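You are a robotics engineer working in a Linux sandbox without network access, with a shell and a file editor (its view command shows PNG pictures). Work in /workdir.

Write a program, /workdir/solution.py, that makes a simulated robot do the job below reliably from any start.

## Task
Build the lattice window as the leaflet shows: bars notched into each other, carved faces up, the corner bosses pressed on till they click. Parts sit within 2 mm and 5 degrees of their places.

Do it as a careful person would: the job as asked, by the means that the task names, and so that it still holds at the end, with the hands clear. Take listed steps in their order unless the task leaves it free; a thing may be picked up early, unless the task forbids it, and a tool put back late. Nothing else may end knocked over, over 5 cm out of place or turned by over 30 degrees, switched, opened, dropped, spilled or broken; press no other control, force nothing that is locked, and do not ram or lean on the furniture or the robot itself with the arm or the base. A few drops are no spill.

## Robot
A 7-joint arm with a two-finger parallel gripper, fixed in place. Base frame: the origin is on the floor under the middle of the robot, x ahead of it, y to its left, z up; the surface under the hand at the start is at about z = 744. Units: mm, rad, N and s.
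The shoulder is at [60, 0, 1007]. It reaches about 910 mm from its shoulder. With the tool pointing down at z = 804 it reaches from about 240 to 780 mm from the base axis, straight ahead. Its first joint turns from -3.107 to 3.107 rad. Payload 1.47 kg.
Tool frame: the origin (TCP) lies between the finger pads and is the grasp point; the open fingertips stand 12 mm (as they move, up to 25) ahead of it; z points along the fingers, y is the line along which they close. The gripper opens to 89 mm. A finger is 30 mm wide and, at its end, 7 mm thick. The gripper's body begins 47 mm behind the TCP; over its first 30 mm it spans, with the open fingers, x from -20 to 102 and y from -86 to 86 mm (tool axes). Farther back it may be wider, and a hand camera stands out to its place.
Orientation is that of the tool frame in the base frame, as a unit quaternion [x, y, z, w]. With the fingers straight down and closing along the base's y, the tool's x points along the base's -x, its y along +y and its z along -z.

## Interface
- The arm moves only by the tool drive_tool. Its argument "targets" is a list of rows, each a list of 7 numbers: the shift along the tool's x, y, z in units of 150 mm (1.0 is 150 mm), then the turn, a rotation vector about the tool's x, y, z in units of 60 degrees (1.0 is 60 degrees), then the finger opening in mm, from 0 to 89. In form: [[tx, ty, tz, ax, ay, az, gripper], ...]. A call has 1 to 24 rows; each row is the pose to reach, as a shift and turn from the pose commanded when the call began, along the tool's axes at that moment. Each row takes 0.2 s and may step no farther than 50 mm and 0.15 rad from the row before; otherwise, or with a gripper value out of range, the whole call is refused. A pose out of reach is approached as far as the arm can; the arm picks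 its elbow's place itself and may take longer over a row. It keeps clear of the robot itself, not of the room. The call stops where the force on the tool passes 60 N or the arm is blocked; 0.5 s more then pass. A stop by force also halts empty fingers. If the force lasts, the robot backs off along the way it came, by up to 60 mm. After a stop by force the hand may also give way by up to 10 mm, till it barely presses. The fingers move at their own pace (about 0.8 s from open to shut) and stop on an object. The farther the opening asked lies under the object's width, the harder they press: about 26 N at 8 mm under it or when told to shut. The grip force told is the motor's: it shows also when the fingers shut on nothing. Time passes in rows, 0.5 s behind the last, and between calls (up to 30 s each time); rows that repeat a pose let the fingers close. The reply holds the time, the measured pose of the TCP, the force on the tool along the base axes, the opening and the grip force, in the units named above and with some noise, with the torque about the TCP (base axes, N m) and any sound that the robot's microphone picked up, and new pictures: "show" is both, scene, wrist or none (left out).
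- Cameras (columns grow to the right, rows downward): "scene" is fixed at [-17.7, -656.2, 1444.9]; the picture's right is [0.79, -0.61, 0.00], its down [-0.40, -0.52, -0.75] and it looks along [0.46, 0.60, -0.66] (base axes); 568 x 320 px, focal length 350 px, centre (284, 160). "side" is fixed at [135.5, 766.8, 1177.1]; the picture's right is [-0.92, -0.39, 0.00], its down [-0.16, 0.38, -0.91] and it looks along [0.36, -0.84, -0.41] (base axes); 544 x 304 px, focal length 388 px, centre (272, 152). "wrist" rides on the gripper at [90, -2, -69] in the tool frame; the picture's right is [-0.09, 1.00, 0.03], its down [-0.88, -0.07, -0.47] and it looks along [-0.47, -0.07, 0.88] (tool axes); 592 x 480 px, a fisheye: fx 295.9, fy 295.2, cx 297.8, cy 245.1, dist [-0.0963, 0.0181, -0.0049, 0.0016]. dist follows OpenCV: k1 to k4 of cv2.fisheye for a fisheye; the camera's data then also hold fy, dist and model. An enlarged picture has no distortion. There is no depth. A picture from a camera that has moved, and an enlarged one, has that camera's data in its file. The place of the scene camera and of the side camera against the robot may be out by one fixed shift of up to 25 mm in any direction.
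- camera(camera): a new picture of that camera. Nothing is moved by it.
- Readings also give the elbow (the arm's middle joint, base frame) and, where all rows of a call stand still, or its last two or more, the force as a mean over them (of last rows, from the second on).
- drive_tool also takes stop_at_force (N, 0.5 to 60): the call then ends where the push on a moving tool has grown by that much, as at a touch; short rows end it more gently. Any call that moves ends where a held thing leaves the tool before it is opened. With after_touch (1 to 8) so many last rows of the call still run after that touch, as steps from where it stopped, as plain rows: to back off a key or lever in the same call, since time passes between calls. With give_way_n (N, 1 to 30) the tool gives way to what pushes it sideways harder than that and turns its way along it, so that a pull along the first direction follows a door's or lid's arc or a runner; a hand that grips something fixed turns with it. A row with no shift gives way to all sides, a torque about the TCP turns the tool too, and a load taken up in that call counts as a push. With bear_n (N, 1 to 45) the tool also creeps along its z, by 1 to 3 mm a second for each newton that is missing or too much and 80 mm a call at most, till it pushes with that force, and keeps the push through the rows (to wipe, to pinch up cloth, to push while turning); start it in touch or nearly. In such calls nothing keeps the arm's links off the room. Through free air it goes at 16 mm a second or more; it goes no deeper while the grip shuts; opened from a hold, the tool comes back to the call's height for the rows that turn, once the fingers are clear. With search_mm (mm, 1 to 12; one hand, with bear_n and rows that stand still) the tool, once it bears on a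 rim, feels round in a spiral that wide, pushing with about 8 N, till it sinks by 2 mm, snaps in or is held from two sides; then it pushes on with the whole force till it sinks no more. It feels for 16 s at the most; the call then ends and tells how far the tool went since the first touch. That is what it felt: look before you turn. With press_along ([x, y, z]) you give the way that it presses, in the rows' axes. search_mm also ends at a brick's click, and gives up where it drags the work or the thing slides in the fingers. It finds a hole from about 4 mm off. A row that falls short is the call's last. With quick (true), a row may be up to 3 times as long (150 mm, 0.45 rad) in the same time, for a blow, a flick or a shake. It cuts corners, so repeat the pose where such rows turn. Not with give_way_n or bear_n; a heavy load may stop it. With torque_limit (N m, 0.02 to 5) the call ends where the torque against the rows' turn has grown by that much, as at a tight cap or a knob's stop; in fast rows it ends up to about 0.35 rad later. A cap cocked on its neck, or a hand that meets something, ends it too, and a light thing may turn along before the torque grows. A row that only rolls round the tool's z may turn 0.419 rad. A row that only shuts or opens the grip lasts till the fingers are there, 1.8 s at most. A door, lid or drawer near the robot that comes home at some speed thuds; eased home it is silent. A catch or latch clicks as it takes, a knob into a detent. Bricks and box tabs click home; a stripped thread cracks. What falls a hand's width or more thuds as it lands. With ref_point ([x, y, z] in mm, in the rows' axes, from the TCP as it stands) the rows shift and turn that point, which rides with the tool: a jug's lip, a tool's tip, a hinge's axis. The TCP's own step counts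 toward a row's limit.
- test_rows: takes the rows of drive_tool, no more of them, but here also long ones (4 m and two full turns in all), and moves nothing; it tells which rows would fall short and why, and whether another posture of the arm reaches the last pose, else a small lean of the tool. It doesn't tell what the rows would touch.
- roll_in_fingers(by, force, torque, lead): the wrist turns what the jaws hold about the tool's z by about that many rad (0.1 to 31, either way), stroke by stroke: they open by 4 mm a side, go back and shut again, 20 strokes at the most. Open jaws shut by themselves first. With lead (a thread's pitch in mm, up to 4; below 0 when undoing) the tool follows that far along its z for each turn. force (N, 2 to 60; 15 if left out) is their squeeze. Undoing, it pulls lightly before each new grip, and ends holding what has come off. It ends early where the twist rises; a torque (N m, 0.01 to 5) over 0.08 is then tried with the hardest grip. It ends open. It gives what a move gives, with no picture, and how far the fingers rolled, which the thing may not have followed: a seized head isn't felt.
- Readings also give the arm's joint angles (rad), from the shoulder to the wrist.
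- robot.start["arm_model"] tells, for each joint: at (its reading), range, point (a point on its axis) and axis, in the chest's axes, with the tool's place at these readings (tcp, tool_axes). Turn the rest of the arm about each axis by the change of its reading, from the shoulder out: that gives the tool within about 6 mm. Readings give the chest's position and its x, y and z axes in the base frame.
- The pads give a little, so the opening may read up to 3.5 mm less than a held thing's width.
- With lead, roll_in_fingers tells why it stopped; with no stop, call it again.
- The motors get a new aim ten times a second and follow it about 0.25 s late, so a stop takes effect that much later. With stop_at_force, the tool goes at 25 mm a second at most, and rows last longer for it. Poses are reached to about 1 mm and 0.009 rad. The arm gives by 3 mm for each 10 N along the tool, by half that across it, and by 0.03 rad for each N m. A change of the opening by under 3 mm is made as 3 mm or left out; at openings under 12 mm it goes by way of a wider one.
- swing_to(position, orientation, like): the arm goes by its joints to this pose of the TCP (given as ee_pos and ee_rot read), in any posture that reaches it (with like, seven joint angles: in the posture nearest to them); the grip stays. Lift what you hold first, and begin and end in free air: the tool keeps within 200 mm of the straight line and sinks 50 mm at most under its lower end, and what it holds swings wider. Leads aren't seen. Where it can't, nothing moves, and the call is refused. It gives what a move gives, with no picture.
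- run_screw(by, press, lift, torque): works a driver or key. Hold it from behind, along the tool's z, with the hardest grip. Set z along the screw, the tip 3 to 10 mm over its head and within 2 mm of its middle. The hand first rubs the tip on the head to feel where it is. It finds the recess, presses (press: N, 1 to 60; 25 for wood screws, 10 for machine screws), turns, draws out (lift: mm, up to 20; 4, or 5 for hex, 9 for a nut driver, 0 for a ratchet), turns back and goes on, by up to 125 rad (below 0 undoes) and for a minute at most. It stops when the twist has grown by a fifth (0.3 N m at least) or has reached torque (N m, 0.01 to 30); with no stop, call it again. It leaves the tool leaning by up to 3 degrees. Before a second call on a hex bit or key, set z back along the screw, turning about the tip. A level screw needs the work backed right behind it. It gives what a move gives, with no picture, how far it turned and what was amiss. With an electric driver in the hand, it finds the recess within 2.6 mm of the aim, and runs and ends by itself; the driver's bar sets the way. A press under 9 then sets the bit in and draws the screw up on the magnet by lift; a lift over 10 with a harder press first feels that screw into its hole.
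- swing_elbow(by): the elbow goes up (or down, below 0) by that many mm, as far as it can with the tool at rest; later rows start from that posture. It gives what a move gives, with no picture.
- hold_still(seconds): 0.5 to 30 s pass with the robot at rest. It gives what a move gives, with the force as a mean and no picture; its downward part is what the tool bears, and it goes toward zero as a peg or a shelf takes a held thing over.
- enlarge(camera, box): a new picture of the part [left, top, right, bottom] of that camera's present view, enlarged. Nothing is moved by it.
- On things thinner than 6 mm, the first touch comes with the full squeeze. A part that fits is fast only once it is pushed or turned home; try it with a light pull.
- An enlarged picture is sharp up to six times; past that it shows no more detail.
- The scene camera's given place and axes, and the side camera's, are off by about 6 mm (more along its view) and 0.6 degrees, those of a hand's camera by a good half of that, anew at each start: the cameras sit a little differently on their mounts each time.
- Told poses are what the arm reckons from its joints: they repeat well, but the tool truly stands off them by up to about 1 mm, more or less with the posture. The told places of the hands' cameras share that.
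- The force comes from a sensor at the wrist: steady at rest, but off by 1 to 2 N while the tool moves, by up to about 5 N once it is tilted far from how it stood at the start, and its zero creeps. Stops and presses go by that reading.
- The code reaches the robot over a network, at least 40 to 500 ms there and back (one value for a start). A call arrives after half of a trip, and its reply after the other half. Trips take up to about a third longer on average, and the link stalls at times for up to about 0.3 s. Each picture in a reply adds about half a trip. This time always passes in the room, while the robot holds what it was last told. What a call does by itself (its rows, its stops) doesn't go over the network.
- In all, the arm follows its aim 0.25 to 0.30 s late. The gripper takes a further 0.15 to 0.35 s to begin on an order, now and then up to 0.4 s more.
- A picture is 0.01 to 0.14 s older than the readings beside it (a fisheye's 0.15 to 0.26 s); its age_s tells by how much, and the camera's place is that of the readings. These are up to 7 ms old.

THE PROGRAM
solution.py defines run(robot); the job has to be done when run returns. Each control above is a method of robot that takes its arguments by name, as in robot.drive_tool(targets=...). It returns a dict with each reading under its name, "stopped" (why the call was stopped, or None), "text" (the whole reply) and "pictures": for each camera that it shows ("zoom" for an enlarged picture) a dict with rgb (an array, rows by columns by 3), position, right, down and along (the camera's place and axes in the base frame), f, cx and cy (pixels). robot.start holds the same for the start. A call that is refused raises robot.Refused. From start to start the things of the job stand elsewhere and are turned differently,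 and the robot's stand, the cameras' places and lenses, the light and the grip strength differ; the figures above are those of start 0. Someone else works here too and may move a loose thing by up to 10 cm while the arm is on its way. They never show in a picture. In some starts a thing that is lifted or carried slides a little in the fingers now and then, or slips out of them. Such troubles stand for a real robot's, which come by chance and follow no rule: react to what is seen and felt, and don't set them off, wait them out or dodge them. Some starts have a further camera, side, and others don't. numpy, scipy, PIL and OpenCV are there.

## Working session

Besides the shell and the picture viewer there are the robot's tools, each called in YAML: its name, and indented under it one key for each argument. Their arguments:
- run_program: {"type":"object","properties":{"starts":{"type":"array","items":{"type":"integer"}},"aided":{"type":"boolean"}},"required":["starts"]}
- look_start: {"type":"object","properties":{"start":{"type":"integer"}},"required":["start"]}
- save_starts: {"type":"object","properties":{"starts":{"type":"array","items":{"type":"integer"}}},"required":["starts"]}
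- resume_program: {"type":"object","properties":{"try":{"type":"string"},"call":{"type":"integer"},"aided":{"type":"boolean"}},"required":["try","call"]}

Start 0 reads:
t: 0.0
ee_pos: [376.2, 144.6, 1073.7]
ee_rot: [0.0, 1.0, 0.0, 0.0]
wrist_force: [0.0, 0.0, 0.0]
moment: [0.0, 0.0, 0.0]
opening: 88.8
grasp_force: 0.1
joint angles: [0.276, -0.449, 0.12, 2.162, 0.052, 1.426, -2.765]
elbow: [-19.1, -16.0, 1294.0]
chest position: [0.1, -0.1, 1007.0]
chest axes: [[1.0, 0.0002, 0.0], [-0.0002, 1.0, 0.0], [0.0, 0.0, 1.0]]
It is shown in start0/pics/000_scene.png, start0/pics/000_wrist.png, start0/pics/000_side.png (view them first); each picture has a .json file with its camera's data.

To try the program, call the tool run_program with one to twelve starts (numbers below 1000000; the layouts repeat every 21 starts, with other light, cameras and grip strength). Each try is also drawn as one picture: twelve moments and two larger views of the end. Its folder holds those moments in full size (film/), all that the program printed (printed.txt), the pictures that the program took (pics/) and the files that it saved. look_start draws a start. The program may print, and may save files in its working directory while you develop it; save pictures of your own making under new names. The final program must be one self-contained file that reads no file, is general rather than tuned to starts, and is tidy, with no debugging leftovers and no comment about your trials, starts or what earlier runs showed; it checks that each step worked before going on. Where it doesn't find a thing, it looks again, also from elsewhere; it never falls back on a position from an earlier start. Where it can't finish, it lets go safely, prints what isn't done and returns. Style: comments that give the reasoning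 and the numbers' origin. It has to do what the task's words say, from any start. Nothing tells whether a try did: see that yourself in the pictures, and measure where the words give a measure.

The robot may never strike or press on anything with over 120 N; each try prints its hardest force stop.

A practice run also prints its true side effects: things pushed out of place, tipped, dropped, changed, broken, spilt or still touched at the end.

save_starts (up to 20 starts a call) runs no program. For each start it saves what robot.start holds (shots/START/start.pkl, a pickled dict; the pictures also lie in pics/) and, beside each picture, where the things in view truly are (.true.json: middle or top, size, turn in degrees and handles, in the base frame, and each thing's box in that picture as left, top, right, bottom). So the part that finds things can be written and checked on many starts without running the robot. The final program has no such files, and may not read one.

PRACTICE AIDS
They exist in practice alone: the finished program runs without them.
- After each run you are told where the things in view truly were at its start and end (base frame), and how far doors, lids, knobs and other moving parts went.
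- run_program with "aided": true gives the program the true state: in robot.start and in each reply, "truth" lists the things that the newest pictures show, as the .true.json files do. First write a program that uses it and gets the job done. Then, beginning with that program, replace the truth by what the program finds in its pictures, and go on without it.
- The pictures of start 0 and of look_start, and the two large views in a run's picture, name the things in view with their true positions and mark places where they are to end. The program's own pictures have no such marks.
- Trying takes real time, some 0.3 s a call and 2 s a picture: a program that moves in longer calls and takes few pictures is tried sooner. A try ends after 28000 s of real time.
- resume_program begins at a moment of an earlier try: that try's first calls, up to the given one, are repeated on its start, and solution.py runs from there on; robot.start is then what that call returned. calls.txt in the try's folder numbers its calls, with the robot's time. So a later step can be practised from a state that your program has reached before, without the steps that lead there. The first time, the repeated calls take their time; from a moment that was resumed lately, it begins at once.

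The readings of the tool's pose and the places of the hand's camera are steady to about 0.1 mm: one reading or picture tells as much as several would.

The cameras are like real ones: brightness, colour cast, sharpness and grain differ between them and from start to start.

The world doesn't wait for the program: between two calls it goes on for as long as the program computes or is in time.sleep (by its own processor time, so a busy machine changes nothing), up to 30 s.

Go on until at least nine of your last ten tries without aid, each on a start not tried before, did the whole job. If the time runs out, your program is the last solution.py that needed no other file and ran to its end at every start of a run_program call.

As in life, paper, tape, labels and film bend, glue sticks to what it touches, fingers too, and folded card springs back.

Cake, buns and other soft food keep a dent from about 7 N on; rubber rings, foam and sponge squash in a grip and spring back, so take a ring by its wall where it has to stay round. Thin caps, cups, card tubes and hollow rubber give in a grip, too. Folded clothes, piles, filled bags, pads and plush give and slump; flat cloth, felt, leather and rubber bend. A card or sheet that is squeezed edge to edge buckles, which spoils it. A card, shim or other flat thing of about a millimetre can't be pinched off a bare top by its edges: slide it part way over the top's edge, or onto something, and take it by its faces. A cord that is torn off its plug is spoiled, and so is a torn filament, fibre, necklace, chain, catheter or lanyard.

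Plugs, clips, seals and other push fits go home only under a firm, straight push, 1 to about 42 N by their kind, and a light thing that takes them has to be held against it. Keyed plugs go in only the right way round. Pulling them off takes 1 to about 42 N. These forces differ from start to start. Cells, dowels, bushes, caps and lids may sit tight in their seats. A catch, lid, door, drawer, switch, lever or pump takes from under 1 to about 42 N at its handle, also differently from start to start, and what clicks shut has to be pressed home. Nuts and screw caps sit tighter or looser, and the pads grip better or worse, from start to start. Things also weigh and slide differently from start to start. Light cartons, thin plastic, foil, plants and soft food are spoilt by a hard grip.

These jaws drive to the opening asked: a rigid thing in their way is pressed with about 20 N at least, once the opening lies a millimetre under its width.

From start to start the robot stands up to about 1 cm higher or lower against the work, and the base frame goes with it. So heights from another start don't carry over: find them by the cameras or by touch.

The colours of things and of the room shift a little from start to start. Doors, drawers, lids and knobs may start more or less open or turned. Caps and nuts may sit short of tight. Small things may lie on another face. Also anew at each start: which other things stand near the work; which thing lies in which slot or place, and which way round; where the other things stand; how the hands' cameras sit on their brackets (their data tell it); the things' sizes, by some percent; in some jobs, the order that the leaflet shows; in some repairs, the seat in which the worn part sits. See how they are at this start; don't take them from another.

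```bash
cd /workdir; ls -laR . | head -50; cat start0/pics/*.json; nproc; free -g; python3 -c "import cv2, scipy, numpy; print(cv2.__version__, scipy.__version__, numpy.__version__)"; pip list 2>/dev/null
```

```text
.:
total 16
drwxr-xr-x  4 agent agent 4096 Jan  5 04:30 .
drwxr-xr-x 22 root  root  4096 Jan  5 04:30 ..
drwxr-xr-x  2 agent agent 4096 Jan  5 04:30 pics
drwxr-xr-x  3 agent agent 4096 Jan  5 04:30 start0

./pics:
total 8
drwxr-xr-x 2 agent agent 4096 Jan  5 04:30 .
drwxr-xr-x 4 agent agent 4096 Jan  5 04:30 ..

./start0:
total 12
drwxr-xr-x 3 agent agent 4096 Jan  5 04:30 .
drwxr-xr-x 4 agent agent 4096 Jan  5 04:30 ..
drwxr-xr-x 2 agent agent 4096 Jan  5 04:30 pics

./start0/pics:
total 1060
drwxr-xr-x 2 agent agent   4096 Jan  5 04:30 .
drwxr-xr-x 3 agent agent   4096 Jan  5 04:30 ..
-rw-r--r-- 1 agent agent    197 Jan  1  1970 000_scene.json
-rw-r--r-- 1 agent agent 313225 Jan  1  1970 000_scene.png
-rw-r--r-- 1 agent agent    197 Jan  1  1970 000_side.json
-rw-r--r-- 1 agent agent 297484 Jan  1  1970 000_side.png
-rw-r--r-- 1 agent agent    271 Jan  1  1970 000_wrist.json
-rw-r--r-- 1 agent agent 448116 Jan  1  1970 000_wrist.png
{"position": [-17.7, -656.2, 1444.9], "right": [0.7911, -0.6116, 0.0], "down": [-0.4017, -0.5195, -0.7542], "along": [0.4613, 0.5967, -0.6567], "f": 349.7, "cx": 284.0, "cy": 160.0, "age_s": 0.118}{"position": [135.5, 766.8, 1177.1], "right": [-0.9197, -0.3926, 0.0], "down": [-0.1603, 0.3754, -0.9129], "along": [0.3584, -0.8396, -0.4082], "f": 388.4, "cx": 272.0, "cy": 152.0, "age_s": 0.116}{"position": [285.7, 142.7, 1142.4], "right": [0.0925, 0.9954, -0.0248], "down": [0.88, -0.07, 0.4698], "along": [0.4659, -0.0654, -0.8824], "f": 295.9, "cx": 297.8, "cy": 245.1, "fy": 295.2, "dist": [-0.0963, 0.0181, -0.0049, 0.0016], "model":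 "fisheye", "age_s": 0.217}2
               total        used        free      shared  buff/cache   available
Mem:               3           0           3           0           0           3
Swap:              0           0           0
4.12.0 1.16.1 2.3.5
```

View /workdir/start0/pics/000_scene.png

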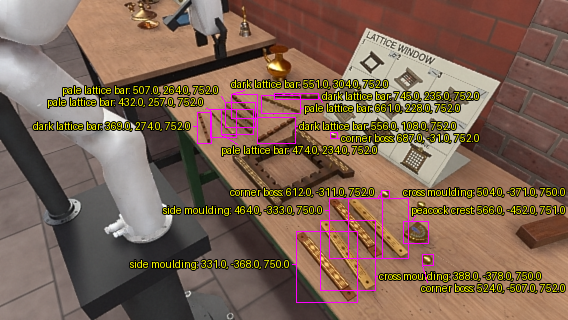

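View /workdir/start0/pics/000_wrist.png

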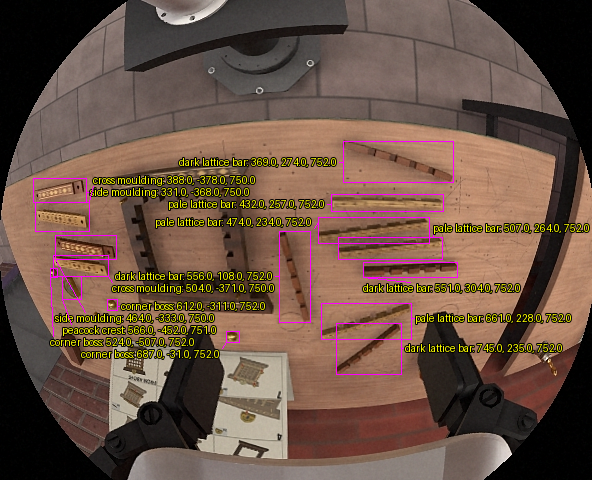

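View /workdir/start0/pics/000_side.png

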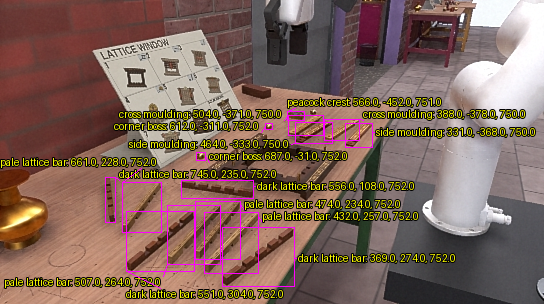

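save_starts:
  starts: [0,1,2,3,4,5,6,7,8,9,10,11,12,13,14,15,16,17,18,19]

```text
shots/0: start.pkl, pics/000_scene.true.json, pics/000_wrist.true.json, pics/000_side.true.json
shots/1: start.pkl, pics/000_scene.true.json, pics/000_wrist.true.json, pics/000_side.true.json
shots/2: start.pkl, pics/000_scene.true.json, pics/000_wrist.true.json, pics/000_side.true.json
shots/3: start.pkl, pics/000_scene.true.json, pics/000_wrist.true.json, pics/000_side.true.json
shots/4: start.pkl, pics/000_scene.true.json, pics/000_wrist.true.json, pics/000_side.true.json
shots/5: start.pkl, pics/000_scene.true.json, pics/000_wrist.true.json, pics/000_side.true.json
shots/6: start.pkl, pics/000_scene.true.json, pics/000_wrist.true.json, pics/000_side.true.json
shots/7: start.pkl, pics/000_scene.true.json, pics/000_wrist.true.json, pics/000_side.true.json
shots/8: start.pkl, pics/000_scene.true.json, pics/000_wrist.true.json, pics/000_side.true.json
shots/9: start.pkl, pics/000_scene.true.json, pics/000_wrist.true.json, pics/000_side.true.json
shots/10: start.pkl, pics/000_scene.true.json, pics/000_wrist.true.json, pics/000_side.true.json
shots/11: start.pkl, pics/000_scene.true.json, pics/000_wrist.true.json, pics/000_side.true.json
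shots/12: start.pkl, pics/000_scene.true.json, pics/000_wrist.true.json, pics/000_side.true.json
shots/13: start.pkl, pics/000_scene.true.json, pics/000_wrist.true.json, pics/000_side.true.json
shots/14: start.pkl, pics/000_scene.true.json, pics/000_wrist.true.json, pics/000_side.true.json
shots/15: start.pkl, pics/000_scene.true.json, pics/000_wrist.true.json, pics/000_side.true.json
shots/16: start.pkl, pics/000_scene.true.json, pics/000_wrist.true.json, pics/000_side.true.json
shots/17: start.pkl, pics/000_scene.true.json, pics/000_wrist.true.json, pics/000_side.true.json
shots/18: start.pkl, pics/000_scene.true.json, pics/000_wrist.true.json, pics/000_side.true.json
shots/19: start.pkl, pics/000_scene.true.json, pics/000_wrist.true.json, pics/000_side.true.json
```

```bash
cd /workdir; python3 -c "
import pickle, json, glob, collections
d=pickle.load(open('shots/0/start.pkl','rb'))
for k,v in d.items():
    if k=='pictures':
        for c,p in v.items(): print(c,{a:(b if a!='rgb' else b.shape) for a,b in p.items()})
    else: print(k,v)
for s in range(20):
    d=pickle.load(open(f'shots/{s}/start.pkl','rb'))
    th={}
    for f in glob.glob(f'shots/{s}/pics/*.true.json'):
        for t in json.load(open(f))['things']:
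            th[(t['name'],tuple(t.get('centre',[])))]=t
    print(s,d['ee_pos'],d['ee_rot'],list(d['pictures']),dict(collections.Counter((t['name'],tuple(t['size']),t['tilt'],tuple(t['foot_top_z'])) for t in th.values())))
"
python3 -c "
from PIL import Image
import pickle
for c in ['scene','wrist']:
    ims=[Image.fromarray(pickle.load(open(f'shots/{s}/start.pkl','rb'))['pictures'][c]['rgb']) for s in range(20)]
    w,h=ims[0].size
    for k in range(2):
        M=Image.new('RGB',(w*3,h*4))
        for i,im in enumerate(ims[k*10:k*10+10]): M.paste(im,((i%3)*w,(i//3)*h))
        M.save(f'pics/m_{c}{k}.png')
"
```

```text
stopped None
text t: 0.0
ee_pos: [376.2, 144.6, 1073.7]
ee_rot: [0.0, 1.0, 0.0, 0.0]
wrist_force: [0.0, 0.0, 0.0]
moment: [0.0, 0.0, 0.0]
opening: 88.8
grasp_force: 0.1
joint angles: [0.276, -0.449, 0.12, 2.162, 0.052, 1.426, -2.765]
elbow: [-19.1, -16.0, 1294.0]
chest position: [0.1, -0.1, 1007.0]
chest axes: [[1.0, 0.0002, 0.0], [-0.0002, 1.0, 0.0], [0.0, 0.0, 1.0]]
t 0.0
ee_pos [376.2, 144.6, 1073.7]
ee_rot [0.0, 1.0, 0.0, 0.0]
wrist_force [0.0, 0.0, 0.0]
moment [0.0, 0.0, 0.0]
opening 88.8
grasp_force 0.1
joint angles [0.276, -0.449, 0.12, 2.162, 0.052, 1.426, -2.765]
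elbow [-19.1, -16.0, 1294.0]
chest position [0.1, -0.1, 1007.0]
chest axes [[1.0, 0.0002, 0.0], [-0.0002, 1.0, 0.0], [0.0, 0.0, 1.0]]
scene {'position': array([ -17.7, -656.2, 1444.9]), 'right': array([ 0.7911, -0.6116,  0.    ]), 'down': array([-0.4017, -0.5195, -0.7542]), 'along': array([ 0.4613,  0.5967, -0.6567]), 'f': 349.7, 'cx': 284.0, 'cy': 160.0, 'age_s': 0.118, 'rgb': (320, 568, 3)}
wrist {'position': array([ 285.7,  142.7, 1142.4]), 'right': array([ 0.0925,  0.9954, -0.0248]), 'down': array([ 0.88  , -0.07  ,  0.4698]), 'along': array([ 0.4659, -0.0654, -0.8824]), 'f': 295.9, 'cx': 297.8, 'cy': 245.1, 'fy': 295.2, 'dist': array([-0.0963,  0.0181, -0.0049,  0.0016]), 'model': 'fisheye', 'age_s': 0.217, 'rgb': (480, 592, 3)}
side {'position': array([ 135.5,  766.8, 1177.1]), 'right': array([-0.9197, -0.3926,  0.    ]), 'down': array([-0.1603,  0.3754, -0.9129]), 'along': array([ 0.3584, -0.8396, -0.4082]), 'f': 388.4, 'cx': 272.0, 'cy': 152.0, 'age_s': 0.116, 'rgb': (304, 544, 3)}
arm_model {'at': [0.27541, -0.44785, 0.11973, 2.16194, 0.05253, 1.42524, -2.76478], 'range': [[-3.05433, 3.05433], [-2.02458, 2.05949], [-3.05433, 3.05433], [-0.05236, 3.15905], [-3.05433, 3.05433], [-1.65806, 3.10669], [-3.05433, 3.05433]], 'point': [[60.0, 0.0, 0.0], [60.0, 0.0, 0.0], [-62.1, -34.5, 264.1], [-18.6, -15.7, 286.7], [305.6, 116.6, 313.4], [305.6, 116.6, 313.4], [376.3, 144.5, 216.4]], 'axis': [[0.0, 0.0, 1.0], [-0.272, 0.9623, 0.0], [-0.4167, -0.1178, 0.9014], [-0.3736, 0.9261, -0.0517], [0.9203, 0.3632, -0.1455], [-0.3671, 0.9302, 0.0001], [-0.0004, 0.0, -1.0]], 'slides': [False, False, False, False, False, False, False], 'tcp': [376.2, 144.5, 66.6], 'tool_axes': [[-1.0, 0.001, 0.0004], [0.001, 1.0, 0.0], [-0.0004, 0.0, -1.0]]}
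0 [376.2, 144.6, 1073.7] [0.0, 1.0, 0.0, 0.0] ['scene', 'wrist', 'side'] {('dark lattice bar', (171.0, 10.0, 16.0), 0, (744.0, 760.0)): 4, ('pale lattice bar', (171.0, 10.0, 16.0), 0, (744.0, 760.0)): 4, ('side moulding', (197.0, 24.0, 12.0), 0, (744.0, 756.0)): 2, ('cross moulding', (197.0, 24.0, 12.0), 0, (744.0, 756.0)): 2, ('peacock crest', (55.0, 47.0, 14.0), 0, (744.0, 758.0)): 1, ('corner boss', (22.0, 22.0, 15.0), 0, (744.0, 759.0)): 3}
1 [403.2, -350.2, 1055.0] [-0.001, 1.0, 0.0, 0.0] ['scene', 'wrist', 'side'] {('dark lattice bar', (170.0, 10.0, 16.0), 0, (743.0, 758.0)): 4, ('pale lattice bar', (170.0, 10.0, 16.0), 0, (743.0, 758.0)): 4, ('side moulding', (195.0, 23.0, 12.0), 0, (743.0, 755.0)): 2, ('cross moulding', (195.0, 23.0, 12.0), 0, (743.0, 754.0)): 2, ('peacock crest', (55.0, 47.0, 14.0), 0, (743.0, 756.0)): 1, ('corner boss', (21.0, 21.0, 15.0), 0, (743.0, 757.0)): 3}
2 [325.4, 308.7, 992.0] [0.001, 1.0, 0.0, 0.0] ['scene', 'wrist', 'side'] {('dark lattice bar', (187.0, 11.0, 17.0), 0, (730.0, 748.0)): 4, ('pale lattice bar', (187.0, 11.0, 17.0), 0, (730.0, 748.0)): 4, ('side moulding', (215.0, 26.0, 13.0), 0, (731.0, 743.0)): 2, ('cross moulding', (215.0, 26.0, 13.0), 0, (731.0, 743.0)): 1, ('cross moulding', (215.0, 26.0, 13.0), 0, (730.0, 743.0)): 1, ('peacock crest', (60.0, 51.0, 15.0), 0, (731.0, 746.0)): 1, ('corner boss', (24.0, 24.0, 16.0), 0, (730.0, 747.0)): 3}
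3 [378.7, 131.5, 1055.8] [0.001, 1.0, 0.0, 0.0] ['scene', 'wrist', 'side'] {('dark lattice bar', (163.0, 9.0, 15.0), 0, (735.0, 750.0)): 4, ('pale lattice bar', (163.0, 9.0, 15.0), 0, (735.0, 750.0)): 4, ('side moulding', (188.0, 23.0, 11.0), 0, (735.0, 746.0)): 2, ('cross moulding', (188.0, 23.0, 11.0), 0, (735.0, 746.0)): 2, ('peacock crest', (53.0, 45.0, 13.0), 0, (735.0, 748.0)): 1, ('corner boss', (21.0, 21.0, 14.0), 0, (735.0, 749.0)): 3}
4 [439.1, 271.9, 1027.5] [0.0, 1.0, 0.0, 0.0] ['scene', 'wrist', 'side'] {('dark lattice bar', (186.0, 11.0, 17.0), 0, (731.0, 748.0)): 4, ('pale lattice bar', (186.0, 11.0, 17.0), 0, (731.0, 748.0)): 4, ('side moulding', (214.0, 26.0, 13.0), 0, (731.0, 744.0)): 2, ('cross moulding', (214.0, 26.0, 13.0), 0, (731.0, 744.0)): 2, ('peacock crest', (60.0, 51.0, 15.0), 0, (731.0, 746.0)): 1, ('corner boss', (23.0, 23.0, 16.0), 0, (731.0, 747.0)): 3}
5 [462.2, 28.2, 1001.4] [0.001, 1.0, 0.0, 0.001] ['scene', 'wrist', 'side'] {('dark lattice bar', (162.0, 9.0, 15.0), 0, (748.0, 763.0)): 4, ('pale lattice bar', (162.0, 9.0, 15.0), 0, (748.0, 763.0)): 4, ('side moulding', (186.0, 22.0, 11.0), 0, (748.0, 759.0)): 2, ('cross moulding', (186.0, 22.0, 11.0), 0, (748.0, 759.0)): 2, ('peacock crest', (52.0, 45.0, 13.0), 0, (748.0, 761.0)): 1, ('corner boss', (20.0, 20.0, 14.0), 0, (748.0, 762.0)): 3}
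6 [386.6, 368.5, 1062.9] [0.0, 1.0, 0.0, 0.0] ['scene', 'wrist', 'side'] {('dark lattice bar', (168.0, 10.0, 15.0), 0, (731.0, 746.0)): 4, ('pale lattice bar', (168.0, 10.0, 15.0), 0, (731.0, 746.0)): 4, ('side moulding', (193.0, 23.0, 12.0), 0, (731.0, 742.0)): 2, ('cross moulding', (193.0, 23.0, 12.0), 0, (731.0, 742.0)): 2, ('peacock crest', (54.0, 46.0, 14.0), 0, (731.0, 744.0)): 1, ('corner boss', (21.0, 21.0, 15.0), 0, (731.0, 745.0)): 3}
7 [399.0, -0.5, 1053.0] [0.0, 1.0, 0.0, 0.0] ['scene', 'wrist', 'side'] {('dark lattice bar', (183.0, 10.0, 17.0), 0, (748.0, 765.0)): 4, ('pale lattice bar', (183.0, 10.0, 17.0), 0, (748.0, 765.0)): 4, ('side moulding', (210.0, 25.0, 13.0), 0, (748.0, 761.0)): 2, ('cross moulding', (210.0, 25.0, 13.0), 0, (748.0, 761.0)): 2, ('peacock crest', (59.0, 50.0, 15.0), 0, (748.0, 763.0)): 1, ('corner boss', (23.0, 23.0, 16.0), 0, (748.0, 764.0)): 3}
8 [448.3, -115.0, 999.4] [-0.001, 1.0, 0.0, 0.0] ['scene', 'wrist', 'side'] {('dark lattice bar', (180.0, 10.0, 17.0), 0, (747.0, 764.0)): 4, ('pale lattice bar', (180.0, 10.0, 17.0), 0, (747.0, 764.0)): 4, ('side moulding', (207.0, 25.0, 12.0), 0, (747.0, 760.0)): 2, ('cross moulding', (207.0, 25.0, 12.0), 0, (747.0, 760.0)): 2, ('peacock crest', (58.0, 50.0, 14.0), 0, (747.0, 762.0)): 1, ('corner boss', (23.0, 23.0, 16.0), 0, (747.0, 763.0)): 3}
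9 [264.9, 312.3, 979.4] [0.001, 1.0, 0.0, 0.001] ['scene', 'wrist', 'side'] {('dark lattice bar', (166.0, 10.0, 15.0), 0, (734.0, 749.0)): 4, ('pale lattice bar', (166.0, 10.0, 15.0), 0, (734.0, 749.0)): 4, ('side moulding', (191.0, 23.0, 11.0), 0, (734.0, 746.0)): 2, ('cross moulding', (191.0, 23.0, 11.0), 0, (734.0, 746.0)): 2, ('peacock crest', (54.0, 46.0, 13.0), 0, (734.0, 747.0)): 1, ('corner boss', (21.0, 21.0, 14.0), 0, (734.0, 748.0)): 3}
10 [444.7, -129.3, 1053.7] [0.0, 1.0, -0.001, 0.0] ['scene', 'wrist', 'side'] {('dark lattice bar', (184.0, 11.0, 17.0), 0, (746.0, 763.0)): 4, ('pale lattice bar', (184.0, 11.0, 17.0), 0, (746.0, 763.0)): 4, ('side moulding', (211.0, 25.0, 13.0), 0, (746.0, 758.0)): 2, ('cross moulding', (211.0, 25.0, 13.0), 0, (746.0, 758.0)): 2, ('peacock crest', (59.0, 51.0, 15.0), 0, (746.0, 760.0)): 1, ('corner boss', (23.0, 23.0, 16.0), 0, (746.0, 762.0)): 3}
11 [443.7, 58.5, 1030.9] [0.001, 1.0, 0.0, 0.0] ['scene', 'wrist', 'side'] {('dark lattice bar', (181.0, 10.0, 17.0), 0, (743.0, 760.0)): 4, ('pale lattice bar', (181.0, 10.0, 17.0), 0, (743.0, 760.0)): 4, ('side moulding', (208.0, 25.0, 12.0), 0, (744.0, 756.0)): 2, ('cross moulding', (208.0, 25.0, 12.0), 0, (743.0, 756.0)): 2, ('peacock crest', (58.0, 50.0, 15.0), 0, (743.0, 758.0)): 1, ('corner boss', (23.0, 23.0, 16.0), 0, (743.0, 759.0)): 3}
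12 [455.1, -85.4, 1069.9] [-0.001, 1.0, -0.001, 0.0] ['scene', 'wrist', 'side'] {('dark lattice bar', (164.0, 9.0, 15.0), 0, (738.0, 753.0)): 4, ('pale lattice bar', (164.0, 9.0, 15.0), 0, (738.0, 753.0)): 2, ('pale lattice bar', (164.0, 9.0, 15.0), 0, (737.0, 753.0)): 2, ('side moulding', (188.0, 23.0, 11.0), 0, (737.0, 749.0)): 2, ('cross moulding', (188.0, 23.0, 11.0), 0, (737.0, 749.0)): 2, ('peacock crest', (53.0, 45.0, 13.0), 0, (737.0, 751.0)): 1, ('corner boss', (21.0, 21.0, 14.0), 0, (737.0, 752.0)): 3}
13 [270.8, -353.7, 1019.4] [-0.001, 1.0, -0.001, 0.0] ['scene', 'wrist', 'side'] {('dark lattice bar', (187.0, 11.0, 17.0), 0, (741.0, 758.0)): 4, ('pale lattice bar', (187.0, 11.0, 17.0), 0, (741.0, 758.0)): 4, ('side moulding', (215.0, 26.0, 13.0), 0, (741.0, 754.0)): 2, ('cross moulding', (215.0, 26.0, 13.0), 0, (741.0, 754.0)): 2, ('peacock crest', (60.0, 52.0, 15.0), 0, (741.0, 756.0)): 1, ('corner boss', (24.0, 24.0, 16.0), 0, (741.0, 757.0)): 3}
14 [450.9, 104.3, 1028.0] [0.001, 1.0, 0.0, 0.0] ['scene', 'wrist', 'side'] {('dark lattice bar', (186.0, 11.0, 17.0), 0, (735.0, 753.0)): 2, ('pale lattice bar', (186.0, 11.0, 17.0), 0, (736.0, 753.0)): 4, ('dark lattice bar', (186.0, 11.0, 17.0), 0, (736.0, 753.0)): 2, ('side moulding', (214.0, 26.0, 13.0), 0, (735.0, 748.0)): 2, ('cross moulding', (214.0, 26.0, 13.0), 0, (735.0, 748.0)): 2, ('peacock crest', (60.0, 51.0, 15.0), 0, (735.0, 750.0)): 1, ('corner boss', (24.0, 24.0, 16.0), 0, (735.0, 752.0)): 3}
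15 [233.6, -310.6, 1091.1] [-0.001, 1.0, 0.001, -0.001] ['scene', 'wrist', 'side'] {('dark lattice bar', (182.0, 10.0, 17.0), 0, (740.0, 757.0)): 4, ('pale lattice bar', (182.0, 10.0, 17.0), 0, (740.0, 757.0)): 4, ('side moulding', (210.0, 25.0, 13.0), 0, (740.0, 753.0)): 2, ('cross moulding', (210.0, 25.0, 13.0), 0, (740.0, 753.0)): 2, ('peacock crest', (59.0, 50.0, 15.0), 0, (740.0, 755.0)): 1, ('corner boss', (23.0, 23.0, 16.0), 0, (740.0, 756.0)): 3}
16 [443.1, 134.3, 999.4] [-0.001, 1.0, 0.0, 0.0] ['scene', 'wrist', 'side'] {('dark lattice bar', (175.0, 10.0, 16.0), 0, (733.0, 749.0)): 4, ('pale lattice bar', (175.0, 10.0, 16.0), 0, (733.0, 749.0)): 4, ('side moulding', (201.0, 24.0, 12.0), 0, (733.0, 745.0)): 2, ('cross moulding', (201.0, 24.0, 12.0), 0, (733.0, 745.0)): 2, ('peacock crest', (56.0, 48.0, 14.0), 0, (733.0, 747.0)): 1, ('corner boss', (22.0, 22.0, 15.0), 0, (733.0, 748.0)): 3}
17 [449.3, 287.9, 1025.3] [0.0, 1.0, 0.0, 0.0] ['scene', 'wrist', 'side'] {('dark lattice bar', (187.0, 11.0, 17.0), 0, (738.0, 755.0)): 4, ('pale lattice bar', (187.0, 11.0, 17.0), 0, (738.0, 755.0)): 4, ('side moulding', (215.0, 26.0, 13.0), 0, (738.0, 751.0)): 2, ('cross moulding', (215.0, 26.0, 13.0), 0, (738.0, 750.0)): 2, ('peacock crest', (60.0, 52.0, 15.0), 0, (738.0, 753.0)): 1, ('corner boss', (24.0, 24.0, 16.0), 0, (738.0, 754.0)): 3}
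18 [382.4, -85.3, 1097.2] [0.0, 1.0, 0.001, 0.0] ['scene', 'wrist', 'side'] {('dark lattice bar', (174.0, 10.0, 16.0), 0, (749.0, 765.0)): 4, ('pale lattice bar', (174.0, 10.0, 16.0), 0, (749.0, 765.0)): 4, ('side moulding', (200.0, 24.0, 12.0), 0, (749.0, 761.0)): 2, ('cross moulding', (200.0, 24.0, 12.0), 0, (749.0, 761.0)): 2, ('peacock crest', (56.0, 48.0, 14.0), 0, (749.0, 763.0)): 1, ('corner boss', (22.0, 22.0, 15.0), 0, (749.0, 764.0)): 3}
19 [411.3, 283.5, 1046.0] [0.0, 1.0, 0.001, 0.002] ['scene', 'wrist', 'side'] {('dark lattice bar', (175.0, 10.0, 16.0), 0, (749.0, 765.0)): 4, ('pale lattice bar', (175.0, 10.0, 16.0), 0, (749.0, 765.0)): 4, ('side moulding', (201.0, 24.0, 12.0), 0, (749.0, 761.0)): 2, ('cross moulding', (201.0, 24.0, 12.0), 0, (749.0, 761.0)): 2, ('peacock crest', (56.0, 48.0, 14.0), 0, (749.0, 763.0)): 1, ('corner boss', (22.0, 22.0, 15.0), 0, (749.0, 764.0)): 3}
```

View /workdir/pics/m_scene0.png

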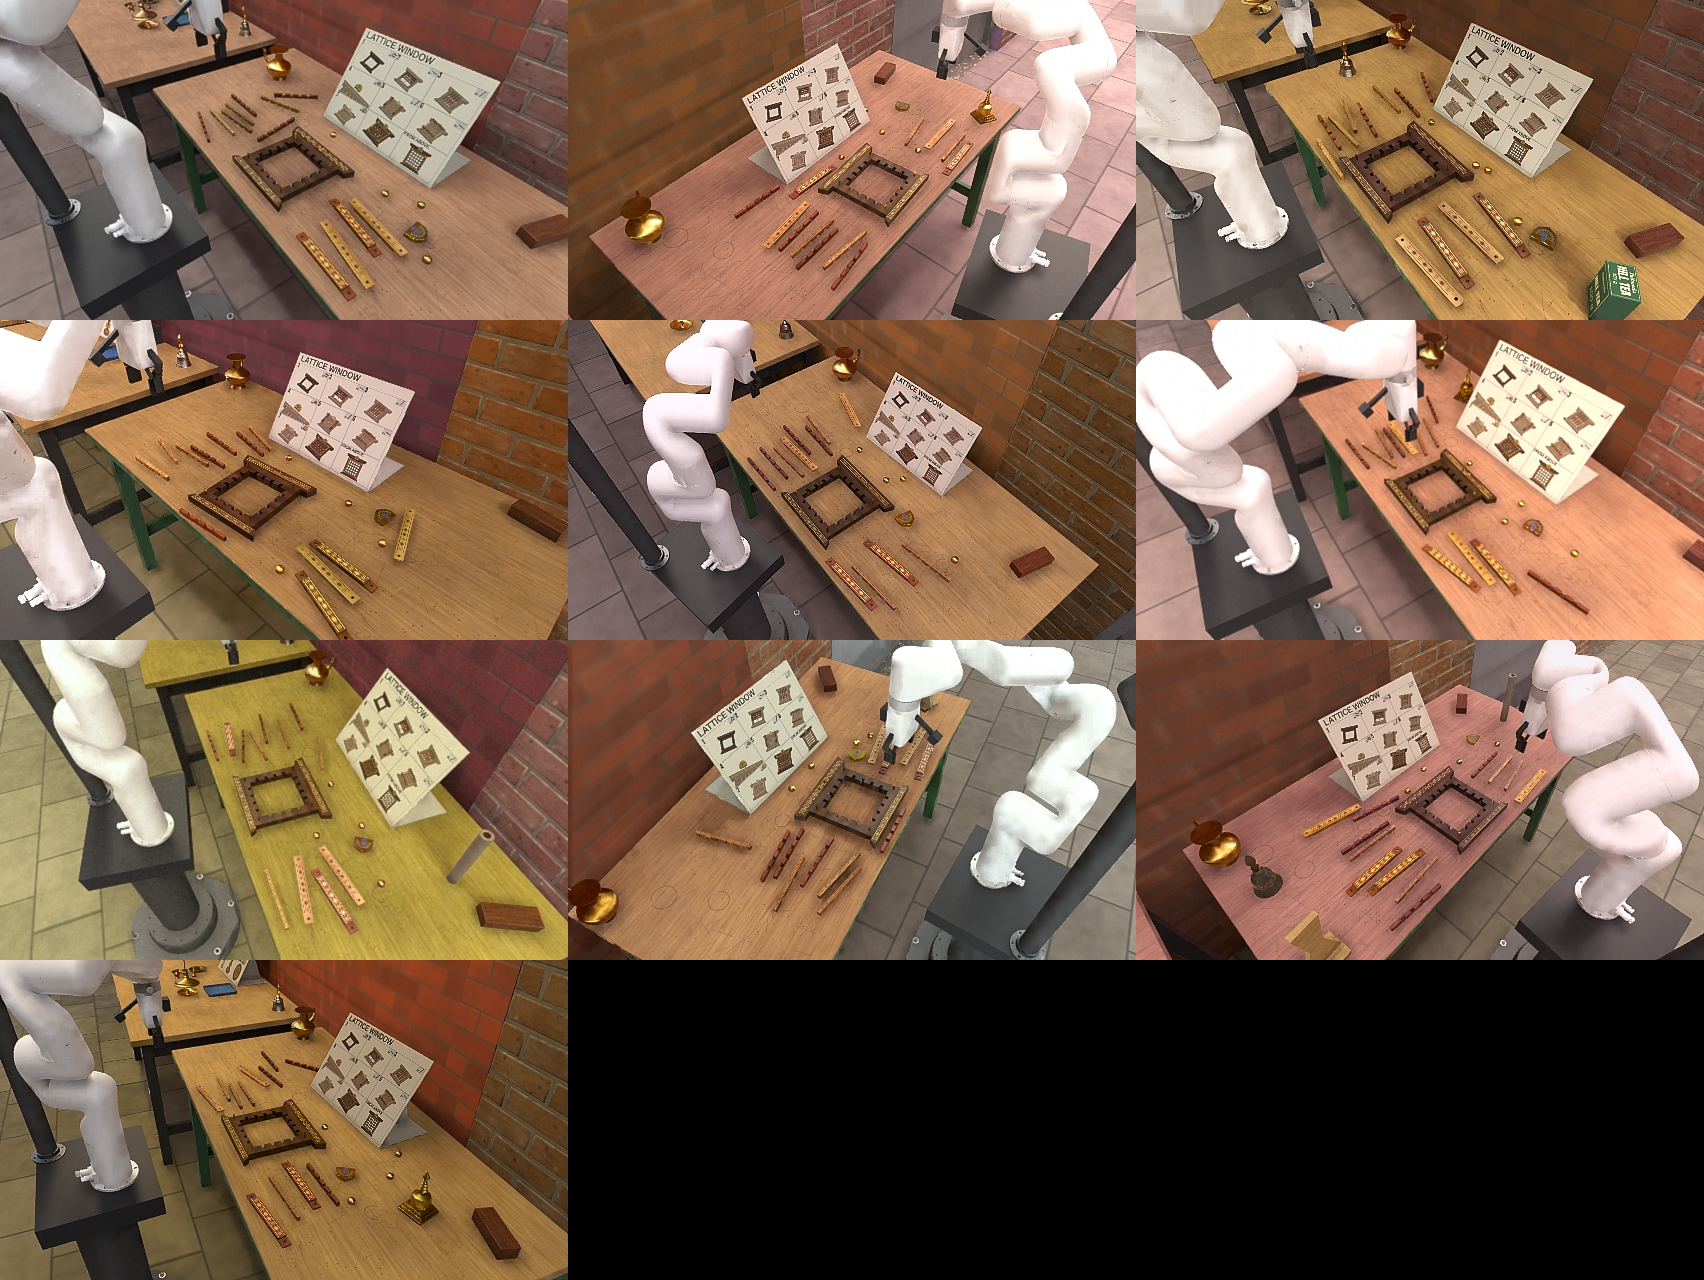

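View /workdir/pics/m_wrist0.png

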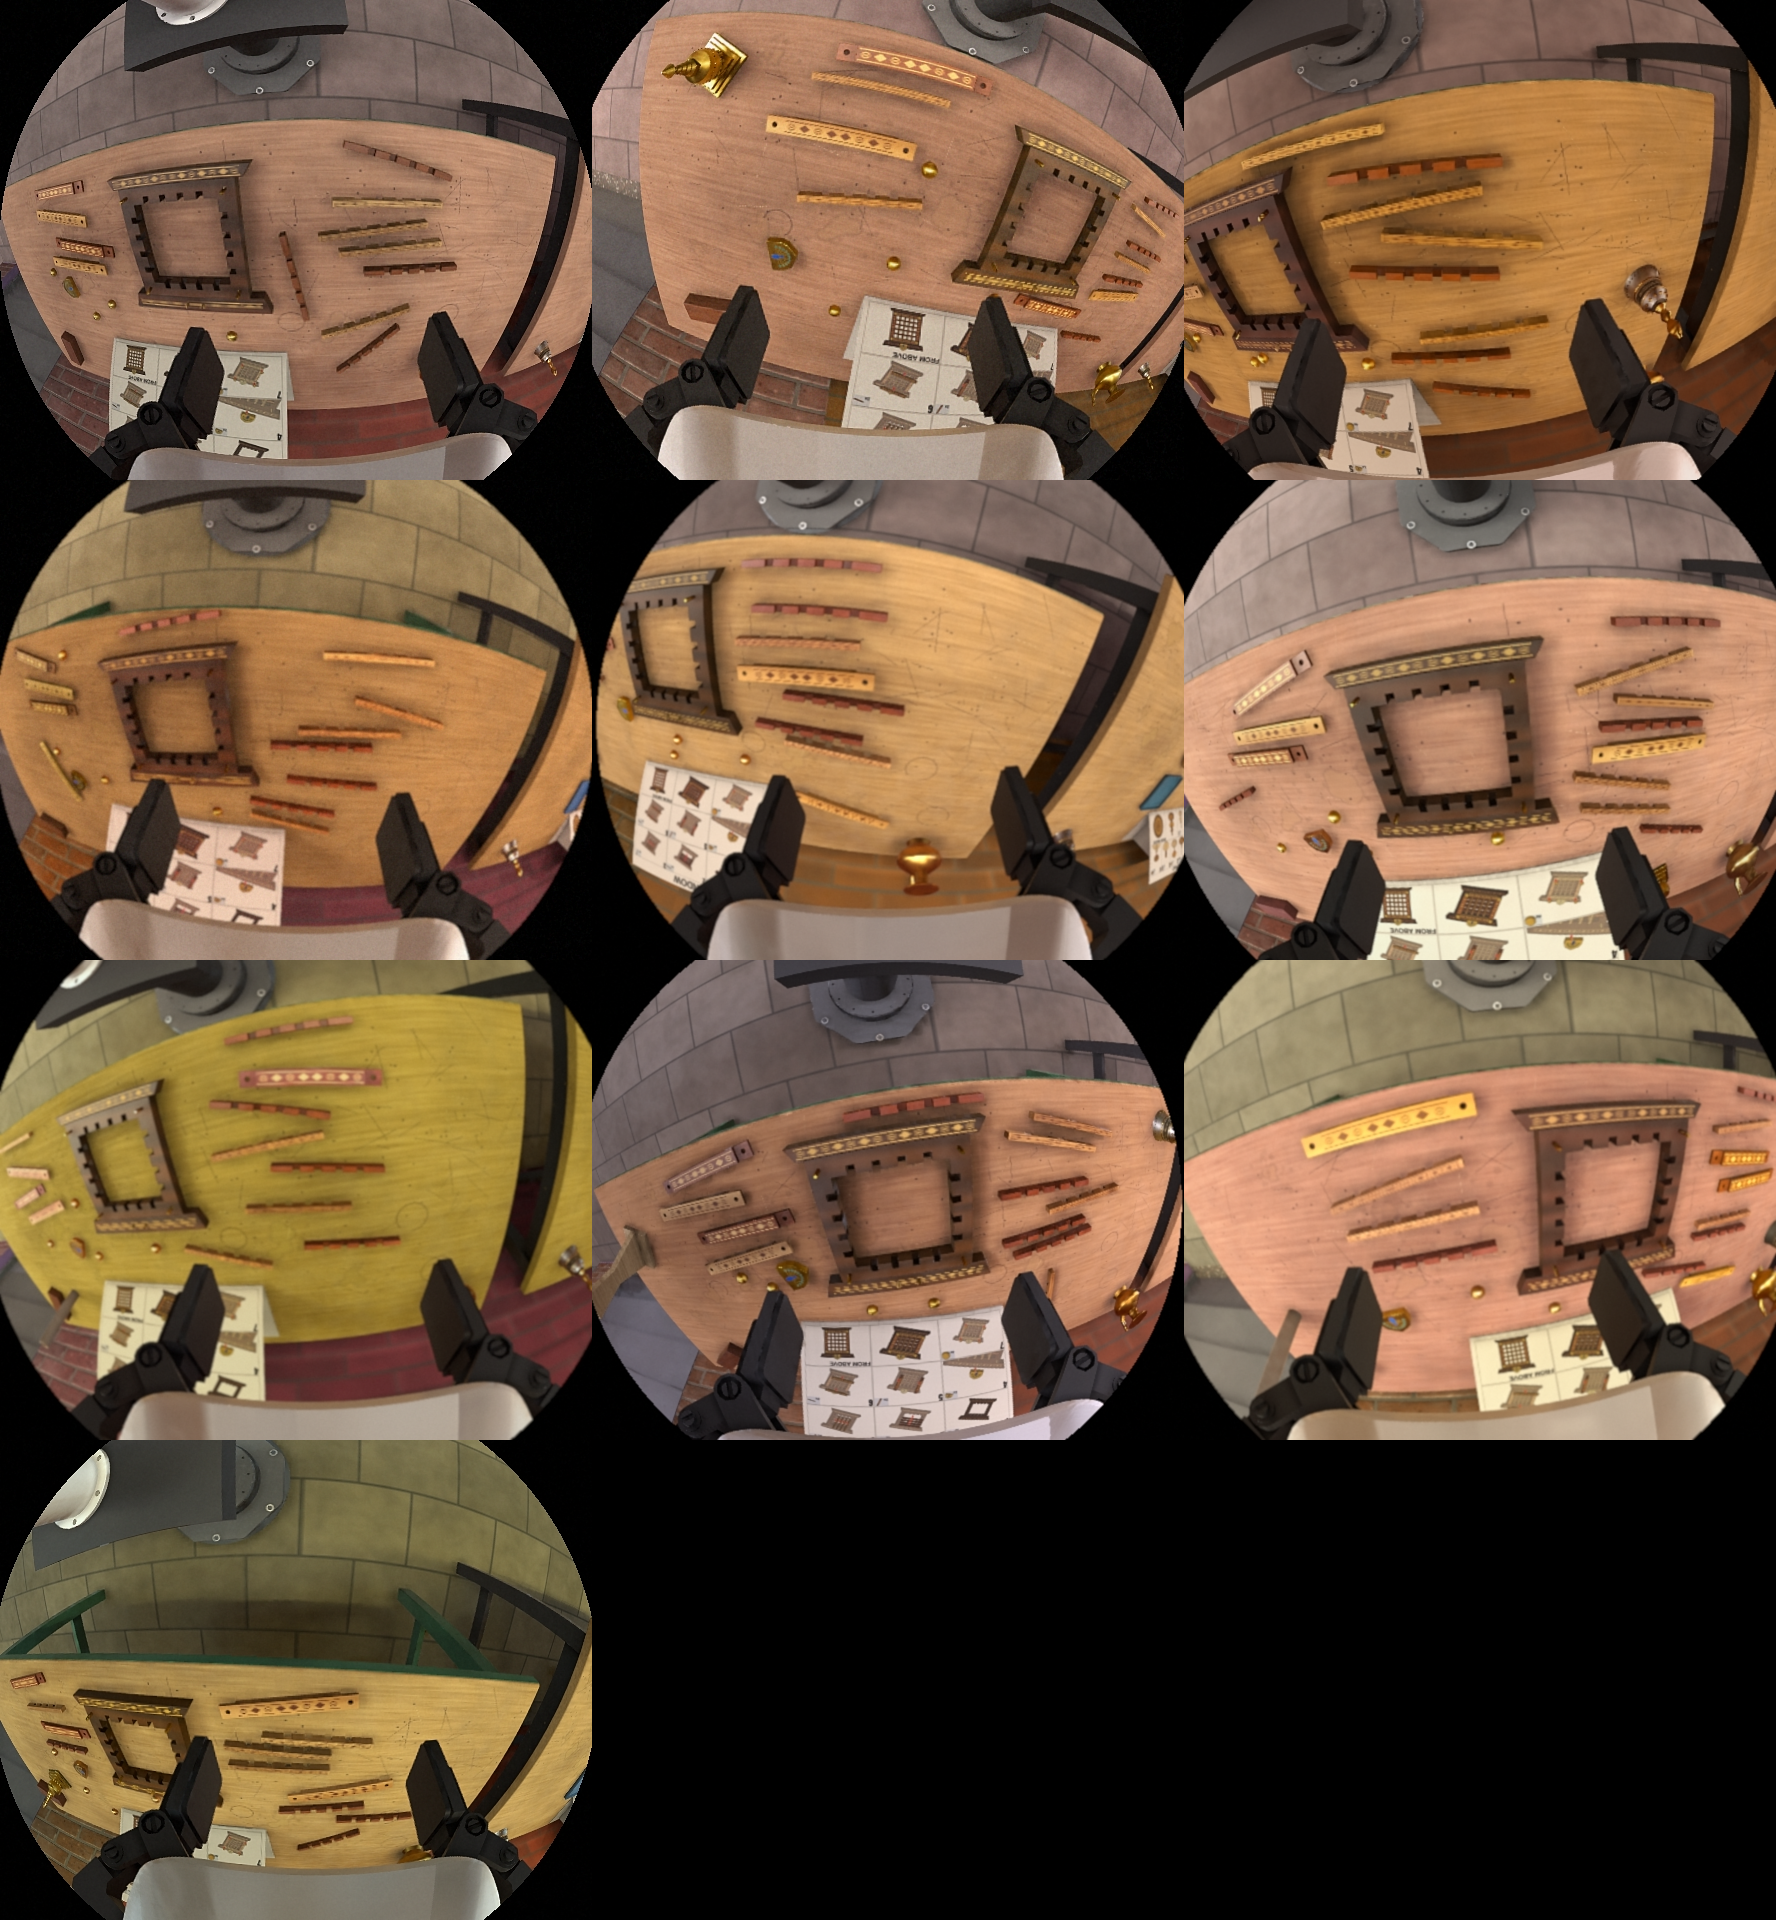

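```bash
cd /workdir; mkdir -p dev; cat > dev/lib0.py <<'EOF'
import numpy as np, cv2, pickle
from scipy.spatial.transform import Rotation as Rot
DOWN=np.array([[-1.,0,0],[0,1,0],[0,0,-1]])
def Rz(a): return Rot.from_rotvec([0,0,a]).as_matrix()
def Ry(a): return Rot.from_rotvec([0,a,0]).as_matrix()
def Rx(a): return Rot.from_rotvec([a,0,0]).as_matrix()
def project(pic,P):
    P=np.asarray(P,float)
    d=P-pic['position']
    x,y,z=d@pic['right'],d@pic['down'],d@pic['along']
    if pic.get('model')=='fisheye':
        r=np.hypot(x,y)+1e-9; th=np.arctan2(r,z); k=pic['dist']; t2=th*th
        td=th*(1+t2*(k[0]+t2*(k[1]+t2*(k[2]+t2*k[3]))))
        return np.stack([pic['cx']+pic['f']*td*x/r,pic['cy']+pic['fy']*td*y/r],-1)
    return np.stack([pic['cx']+pic['f']*x/z,pic['cy']+pic.get('fy',pic['f'])*y/z],-1)
class Arm:
    def __init__(s,robot):
        s.r=robot; s.take(robot.start); s.p=s.mp.copy(); s.R=s.mR.copy(); s.g=89
        w=robot.start['pictures'].get('wrist') or robot.camera(camera='wrist')['pictures']['wrist']
        s.cam_p=s.R.T@(w['position']-s.p); s.cam_R=s.R.T@np.stack([w['right'],w['down'],w['along']],1)
    def take(s,o):
        s.o=o; s.mp=np.array(o['ee_pos'],float); s.mR=Rot.from_quat(o['ee_rot']).as_matrix()
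    def go(s,p=None,R=None,g=None,step=45,hold=0,**kw):
        p=s.p if p is None else np.array(p,float); R=s.R if R is None else R
        if g is not None: s.g=g
        while True:
            d=s.R.T@(p-s.p); a=Rot.from_matrix(s.R.T@R).as_rotvec()
            n=max(1,int(np.ceil(max(np.linalg.norm(d)/step,np.linalg.norm(a)/0.14))))
            m=min(n,24-hold)
            rows=[[*(d*k/n/150),*(a*k/n/(np.pi/3)),s.g] for k in range(1,m+1)]
            rows+= [rows[-1]]*hold
            o=s.r.drive_tool(targets=[[float(v) for v in r] for r in rows],**kw); s.take(o)
            s.p=s.p+s.R@d*m/n; s.R=s.R@Rot.from_rotvec(a*m/n).as_matrix()
            if o['stopped']:
                print('STOP',o['stopped']); s.p=s.mp.copy(); s.R=s.mR.copy(); return o
            if m==n: return o
    def cam_to(s,c,R):
        return s.go(np.array(c)-R@s.cam_p,R)
    def wrist(s): return s.r.camera(camera='wrist')['pictures']['wrist']
    def zoom(s,cam,box): return s.r.enlarge(camera=cam,box=[int(b) for b in box])['pictures']['zoom']
EOF
cat dev/lib0.py > solution.py; cat >> solution.py <<'EOF'
def run(robot):
    a=Arm(robot)
    print(robot.start.get('truth'))
    o=robot.enlarge(camera='scene',box=[320,20,510,195]); print(o['text']); print({k:(v if k!='rgb' else v.shape) for k,v in o['pictures']['zoom'].items()})
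    o=a.go([620,-170,1000],Ry(-0.5)@DOWN); print(o['text'])
    w=a.wrist()
    for box in ([150,50,450,350],[100,100,200,200],[200,100,400,200],[0,0,592,480]):
        o=robot.enlarge(camera='wrist',box=box); print(o['text']); print({k:(v if k!='rgb' else v.shape) for k,v in o['pictures']['zoom'].items()})
    o=a.go([520,-80,900],DOWN); print(o['text'])
    w=a.wrist()
    a.zoom('wrist',[120,20,480,380])
EOF
```

```text
(no output)
```

run_program:
  starts: [0]
  aided: true

```text
start 0: the program ran to its end; ended at 5 s after 10 calls; force stops 0; side effects: none; picture: runs/002_start0/film.png
truly, at the start (base frame, mm): dark lattice bar middle [369.0, 274.0, 752.0], turned -107.0 degrees; pale lattice bar middle [432.0, 257.0, 752.0], turned 87.0 degrees; dark lattice bar middle [556.0, 108.0, 752.0], turned 8.0 degrees; pale lattice bar middle [507.0, 264.0, 752.0], turned -88.0 degrees; dark lattice bar middle [551.0, 304.0, 752.0], turned 88.0 degrees; pale lattice bar middle [474.0, 234.0, 752.0], turned -86.0 degrees; dark lattice bar middle [745.0, 235.0, 752.0], turned -43.0 degrees; pale lattice bar middle [661.0, 228.0, 752.0], turned -73.0 degrees; side moulding middle [331.0, -368.0, 750.0], turned 84.0 degrees; cross moulding middle [388.0, -378.0, 750.0], turned -103.0 degrees; side moulding middle [464.0, -333.0, 750.0], turned -101.0 degrees; cross moulding middle [504.0, -371.0, 750.0], turned -99.0 degrees; peacock crest middle [566.0, -452.0, 751.0], turned -179.0 degrees; corner boss middle [524.0, -507.0, 752.0], turned 175.0 degrees; corner boss middle [687.0, -31.0, 752.0], turned 81.0 degrees; corner boss middle [612.0, -311.0, 752.0], turned -23.0 degrees
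truly, at the end (base frame, mm): dark lattice bar middle [369.0, 274.0, 752.0], turned -107.0 degrees; pale lattice bar middle [432.0, 257.0, 752.0], turned 87.0 degrees; dark lattice bar middle [556.0, 108.0, 752.0], turned 8.0 degrees; pale lattice bar middle [507.0, 264.0, 752.0], turned -88.0 degrees; dark lattice bar middle [551.0, 304.0, 752.0], turned 88.0 degrees; pale lattice bar middle [474.0, 234.0, 752.0], turned -86.0 degrees; dark lattice bar middle [745.0, 235.0, 752.0], turned -43.0 degrees; pale lattice bar middle [661.0, 228.0, 752.0], turned -73.0 degrees; side moulding middle [331.0, -368.0, 750.0], turned 84.0 degrees; cross moulding middle [388.0, -378.0, 750.0], turned -103.0 degrees; side moulding middle [464.0, -333.0, 750.0], turned -101.0 degrees; cross moulding middle [504.0, -371.0, 750.0], turned -99.0 degrees; peacock crest middle [566.0, -452.0, 751.0], turned -179.0 degrees; corner boss middle [524.0, -507.0, 752.0], turned 175.0 degrees; corner boss middle [687.0, -31.0, 752.0], turned 81.0 degrees; corner boss middle [612.0, -311.0, 752.0], turned -23.0 degrees
[744.0, 759.0]}, {'name': 'corner boss', 'centre': [612.0, -311.0, 752.0], 'size': [22.0, 22.0, 15.0], 'yaw': -23.0, 'tilt': 0, 'foot_top_z': [744.0, 759.0]}]
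1.83 times; it has an f, cx and cy of its own
{'position': array([ -17.7, -656.2, 1444.9]), 'right': array([ 0.7911, -0.6116,  0.    ]), 'down': array([-0.4017, -0.5195, -0.7542]), 'along': array([ 0.4613,  0.5967, -0.6567]), 'f': 639.5, 'cx': 48.7, 'cy': 256.0, 'age_s': 0.111, 'rgb': (320, 568, 3)}
t: 2.5
ee_pos: [620.4, -169.7, 999.6]
ee_rot: [-0.002, 0.969, 0.003, 0.245]
wrist_force: [0.3, 0.3, 0.1]
moment: [-0.01, 0.04, 0.03]
opening: 88.8
grasp_force: 0.1
joint angles: [1.454, -0.522, -1.642, 2.012, -0.607, 0.66, -3.068]
elbow: [95.1, -153.9, 1259.1]
joints allow a turn about the tool's z of: [6.283, -0.175]
chest position: [0.2, 0.0, 1007.0]
chest axes: [[1.0, 0.0, -0.0001], [0.0, 1.0, 0.0], [0.0001, 0.0, 1.0]]
1.32 times; it has an f, cx and cy of its own
{'position': array([ 507.5, -173.2, 1016.6]), 'right': array([0.0902, 0.9956, 0.0253]), 'down': array([ 0.5486, -0.0709,  0.8331]), 'along': array([ 0.8313, -0.0613, -0.5526]), 'f': 391.6, 'cx': 289.8, 'cy': 405.4, 'age_s': 0.212, 'rgb': (592, 592, 3)}
3.12 times; it has an f, cx and cy of its own
{'position': array([ 507.5, -172.8, 1016.5]), 'right': array([0.09  , 0.9956, 0.025 ]), 'down': array([ 0.5483, -0.0705,  0.8333]), 'along': array([ 0.8315, -0.0613, -0.5522]), 'f': 922.2, 'cx': 915.3, 'cy': 707.1, 'age_s': 0.199, 'rgb': (592, 592, 3)}
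2.48 times; it has an f, cx and cy of its own
{'position': array([ 507.5, -172.7, 1016.6]), 'right': array([0.09  , 0.9956, 0.0247]), 'down': array([ 0.548 , -0.0702,  0.8336]), 'along': array([ 0.8317, -0.0615, -0.5519]), 'f': 734.9, 'cx': 288.5, 'cy': 568.4, 'age_s': 0.209, 'rgb': (592, 592, 3)}
0.47 times; it has an f, cx and cy of its own
{'position': array([ 507.5, -172.7, 1016.6]), 'right': array([0.0901, 0.9956, 0.0246]), 'down': array([ 0.5479, -0.0702,  0.8336]), 'along': array([ 0.8318, -0.0616, -0.5518]), 'f': 138.0, 'cx': 295.8, 'cy': 295.8, 'age_s': 0.186, 'rgb': (592, 592, 3)}
t: 4.5
ee_pos: [518.9, -80.7, 900.1]
ee_rot: [0.001, 1.0, -0.003, 0.0]
wrist_force: [-0.2, 0.6, 0.8]
moment: [-0.08, -0.02, 0.01]
opening: 88.8
grasp_force: 0.1
joint angles: [1.593, -0.571, -1.62, 2.128, -0.661, 1.086, -2.827]
elbow: [115.9, -158.9, 1252.1]
joints allow a turn about the tool's z of: [6.283, -0.349]
chest position: [0.1, -0.1, 1007.0]
chest axes: [[1.0, 0.0, 0.0], [0.0, 1.0, 0.0], [0.0, 0.0, 1.0]]
```

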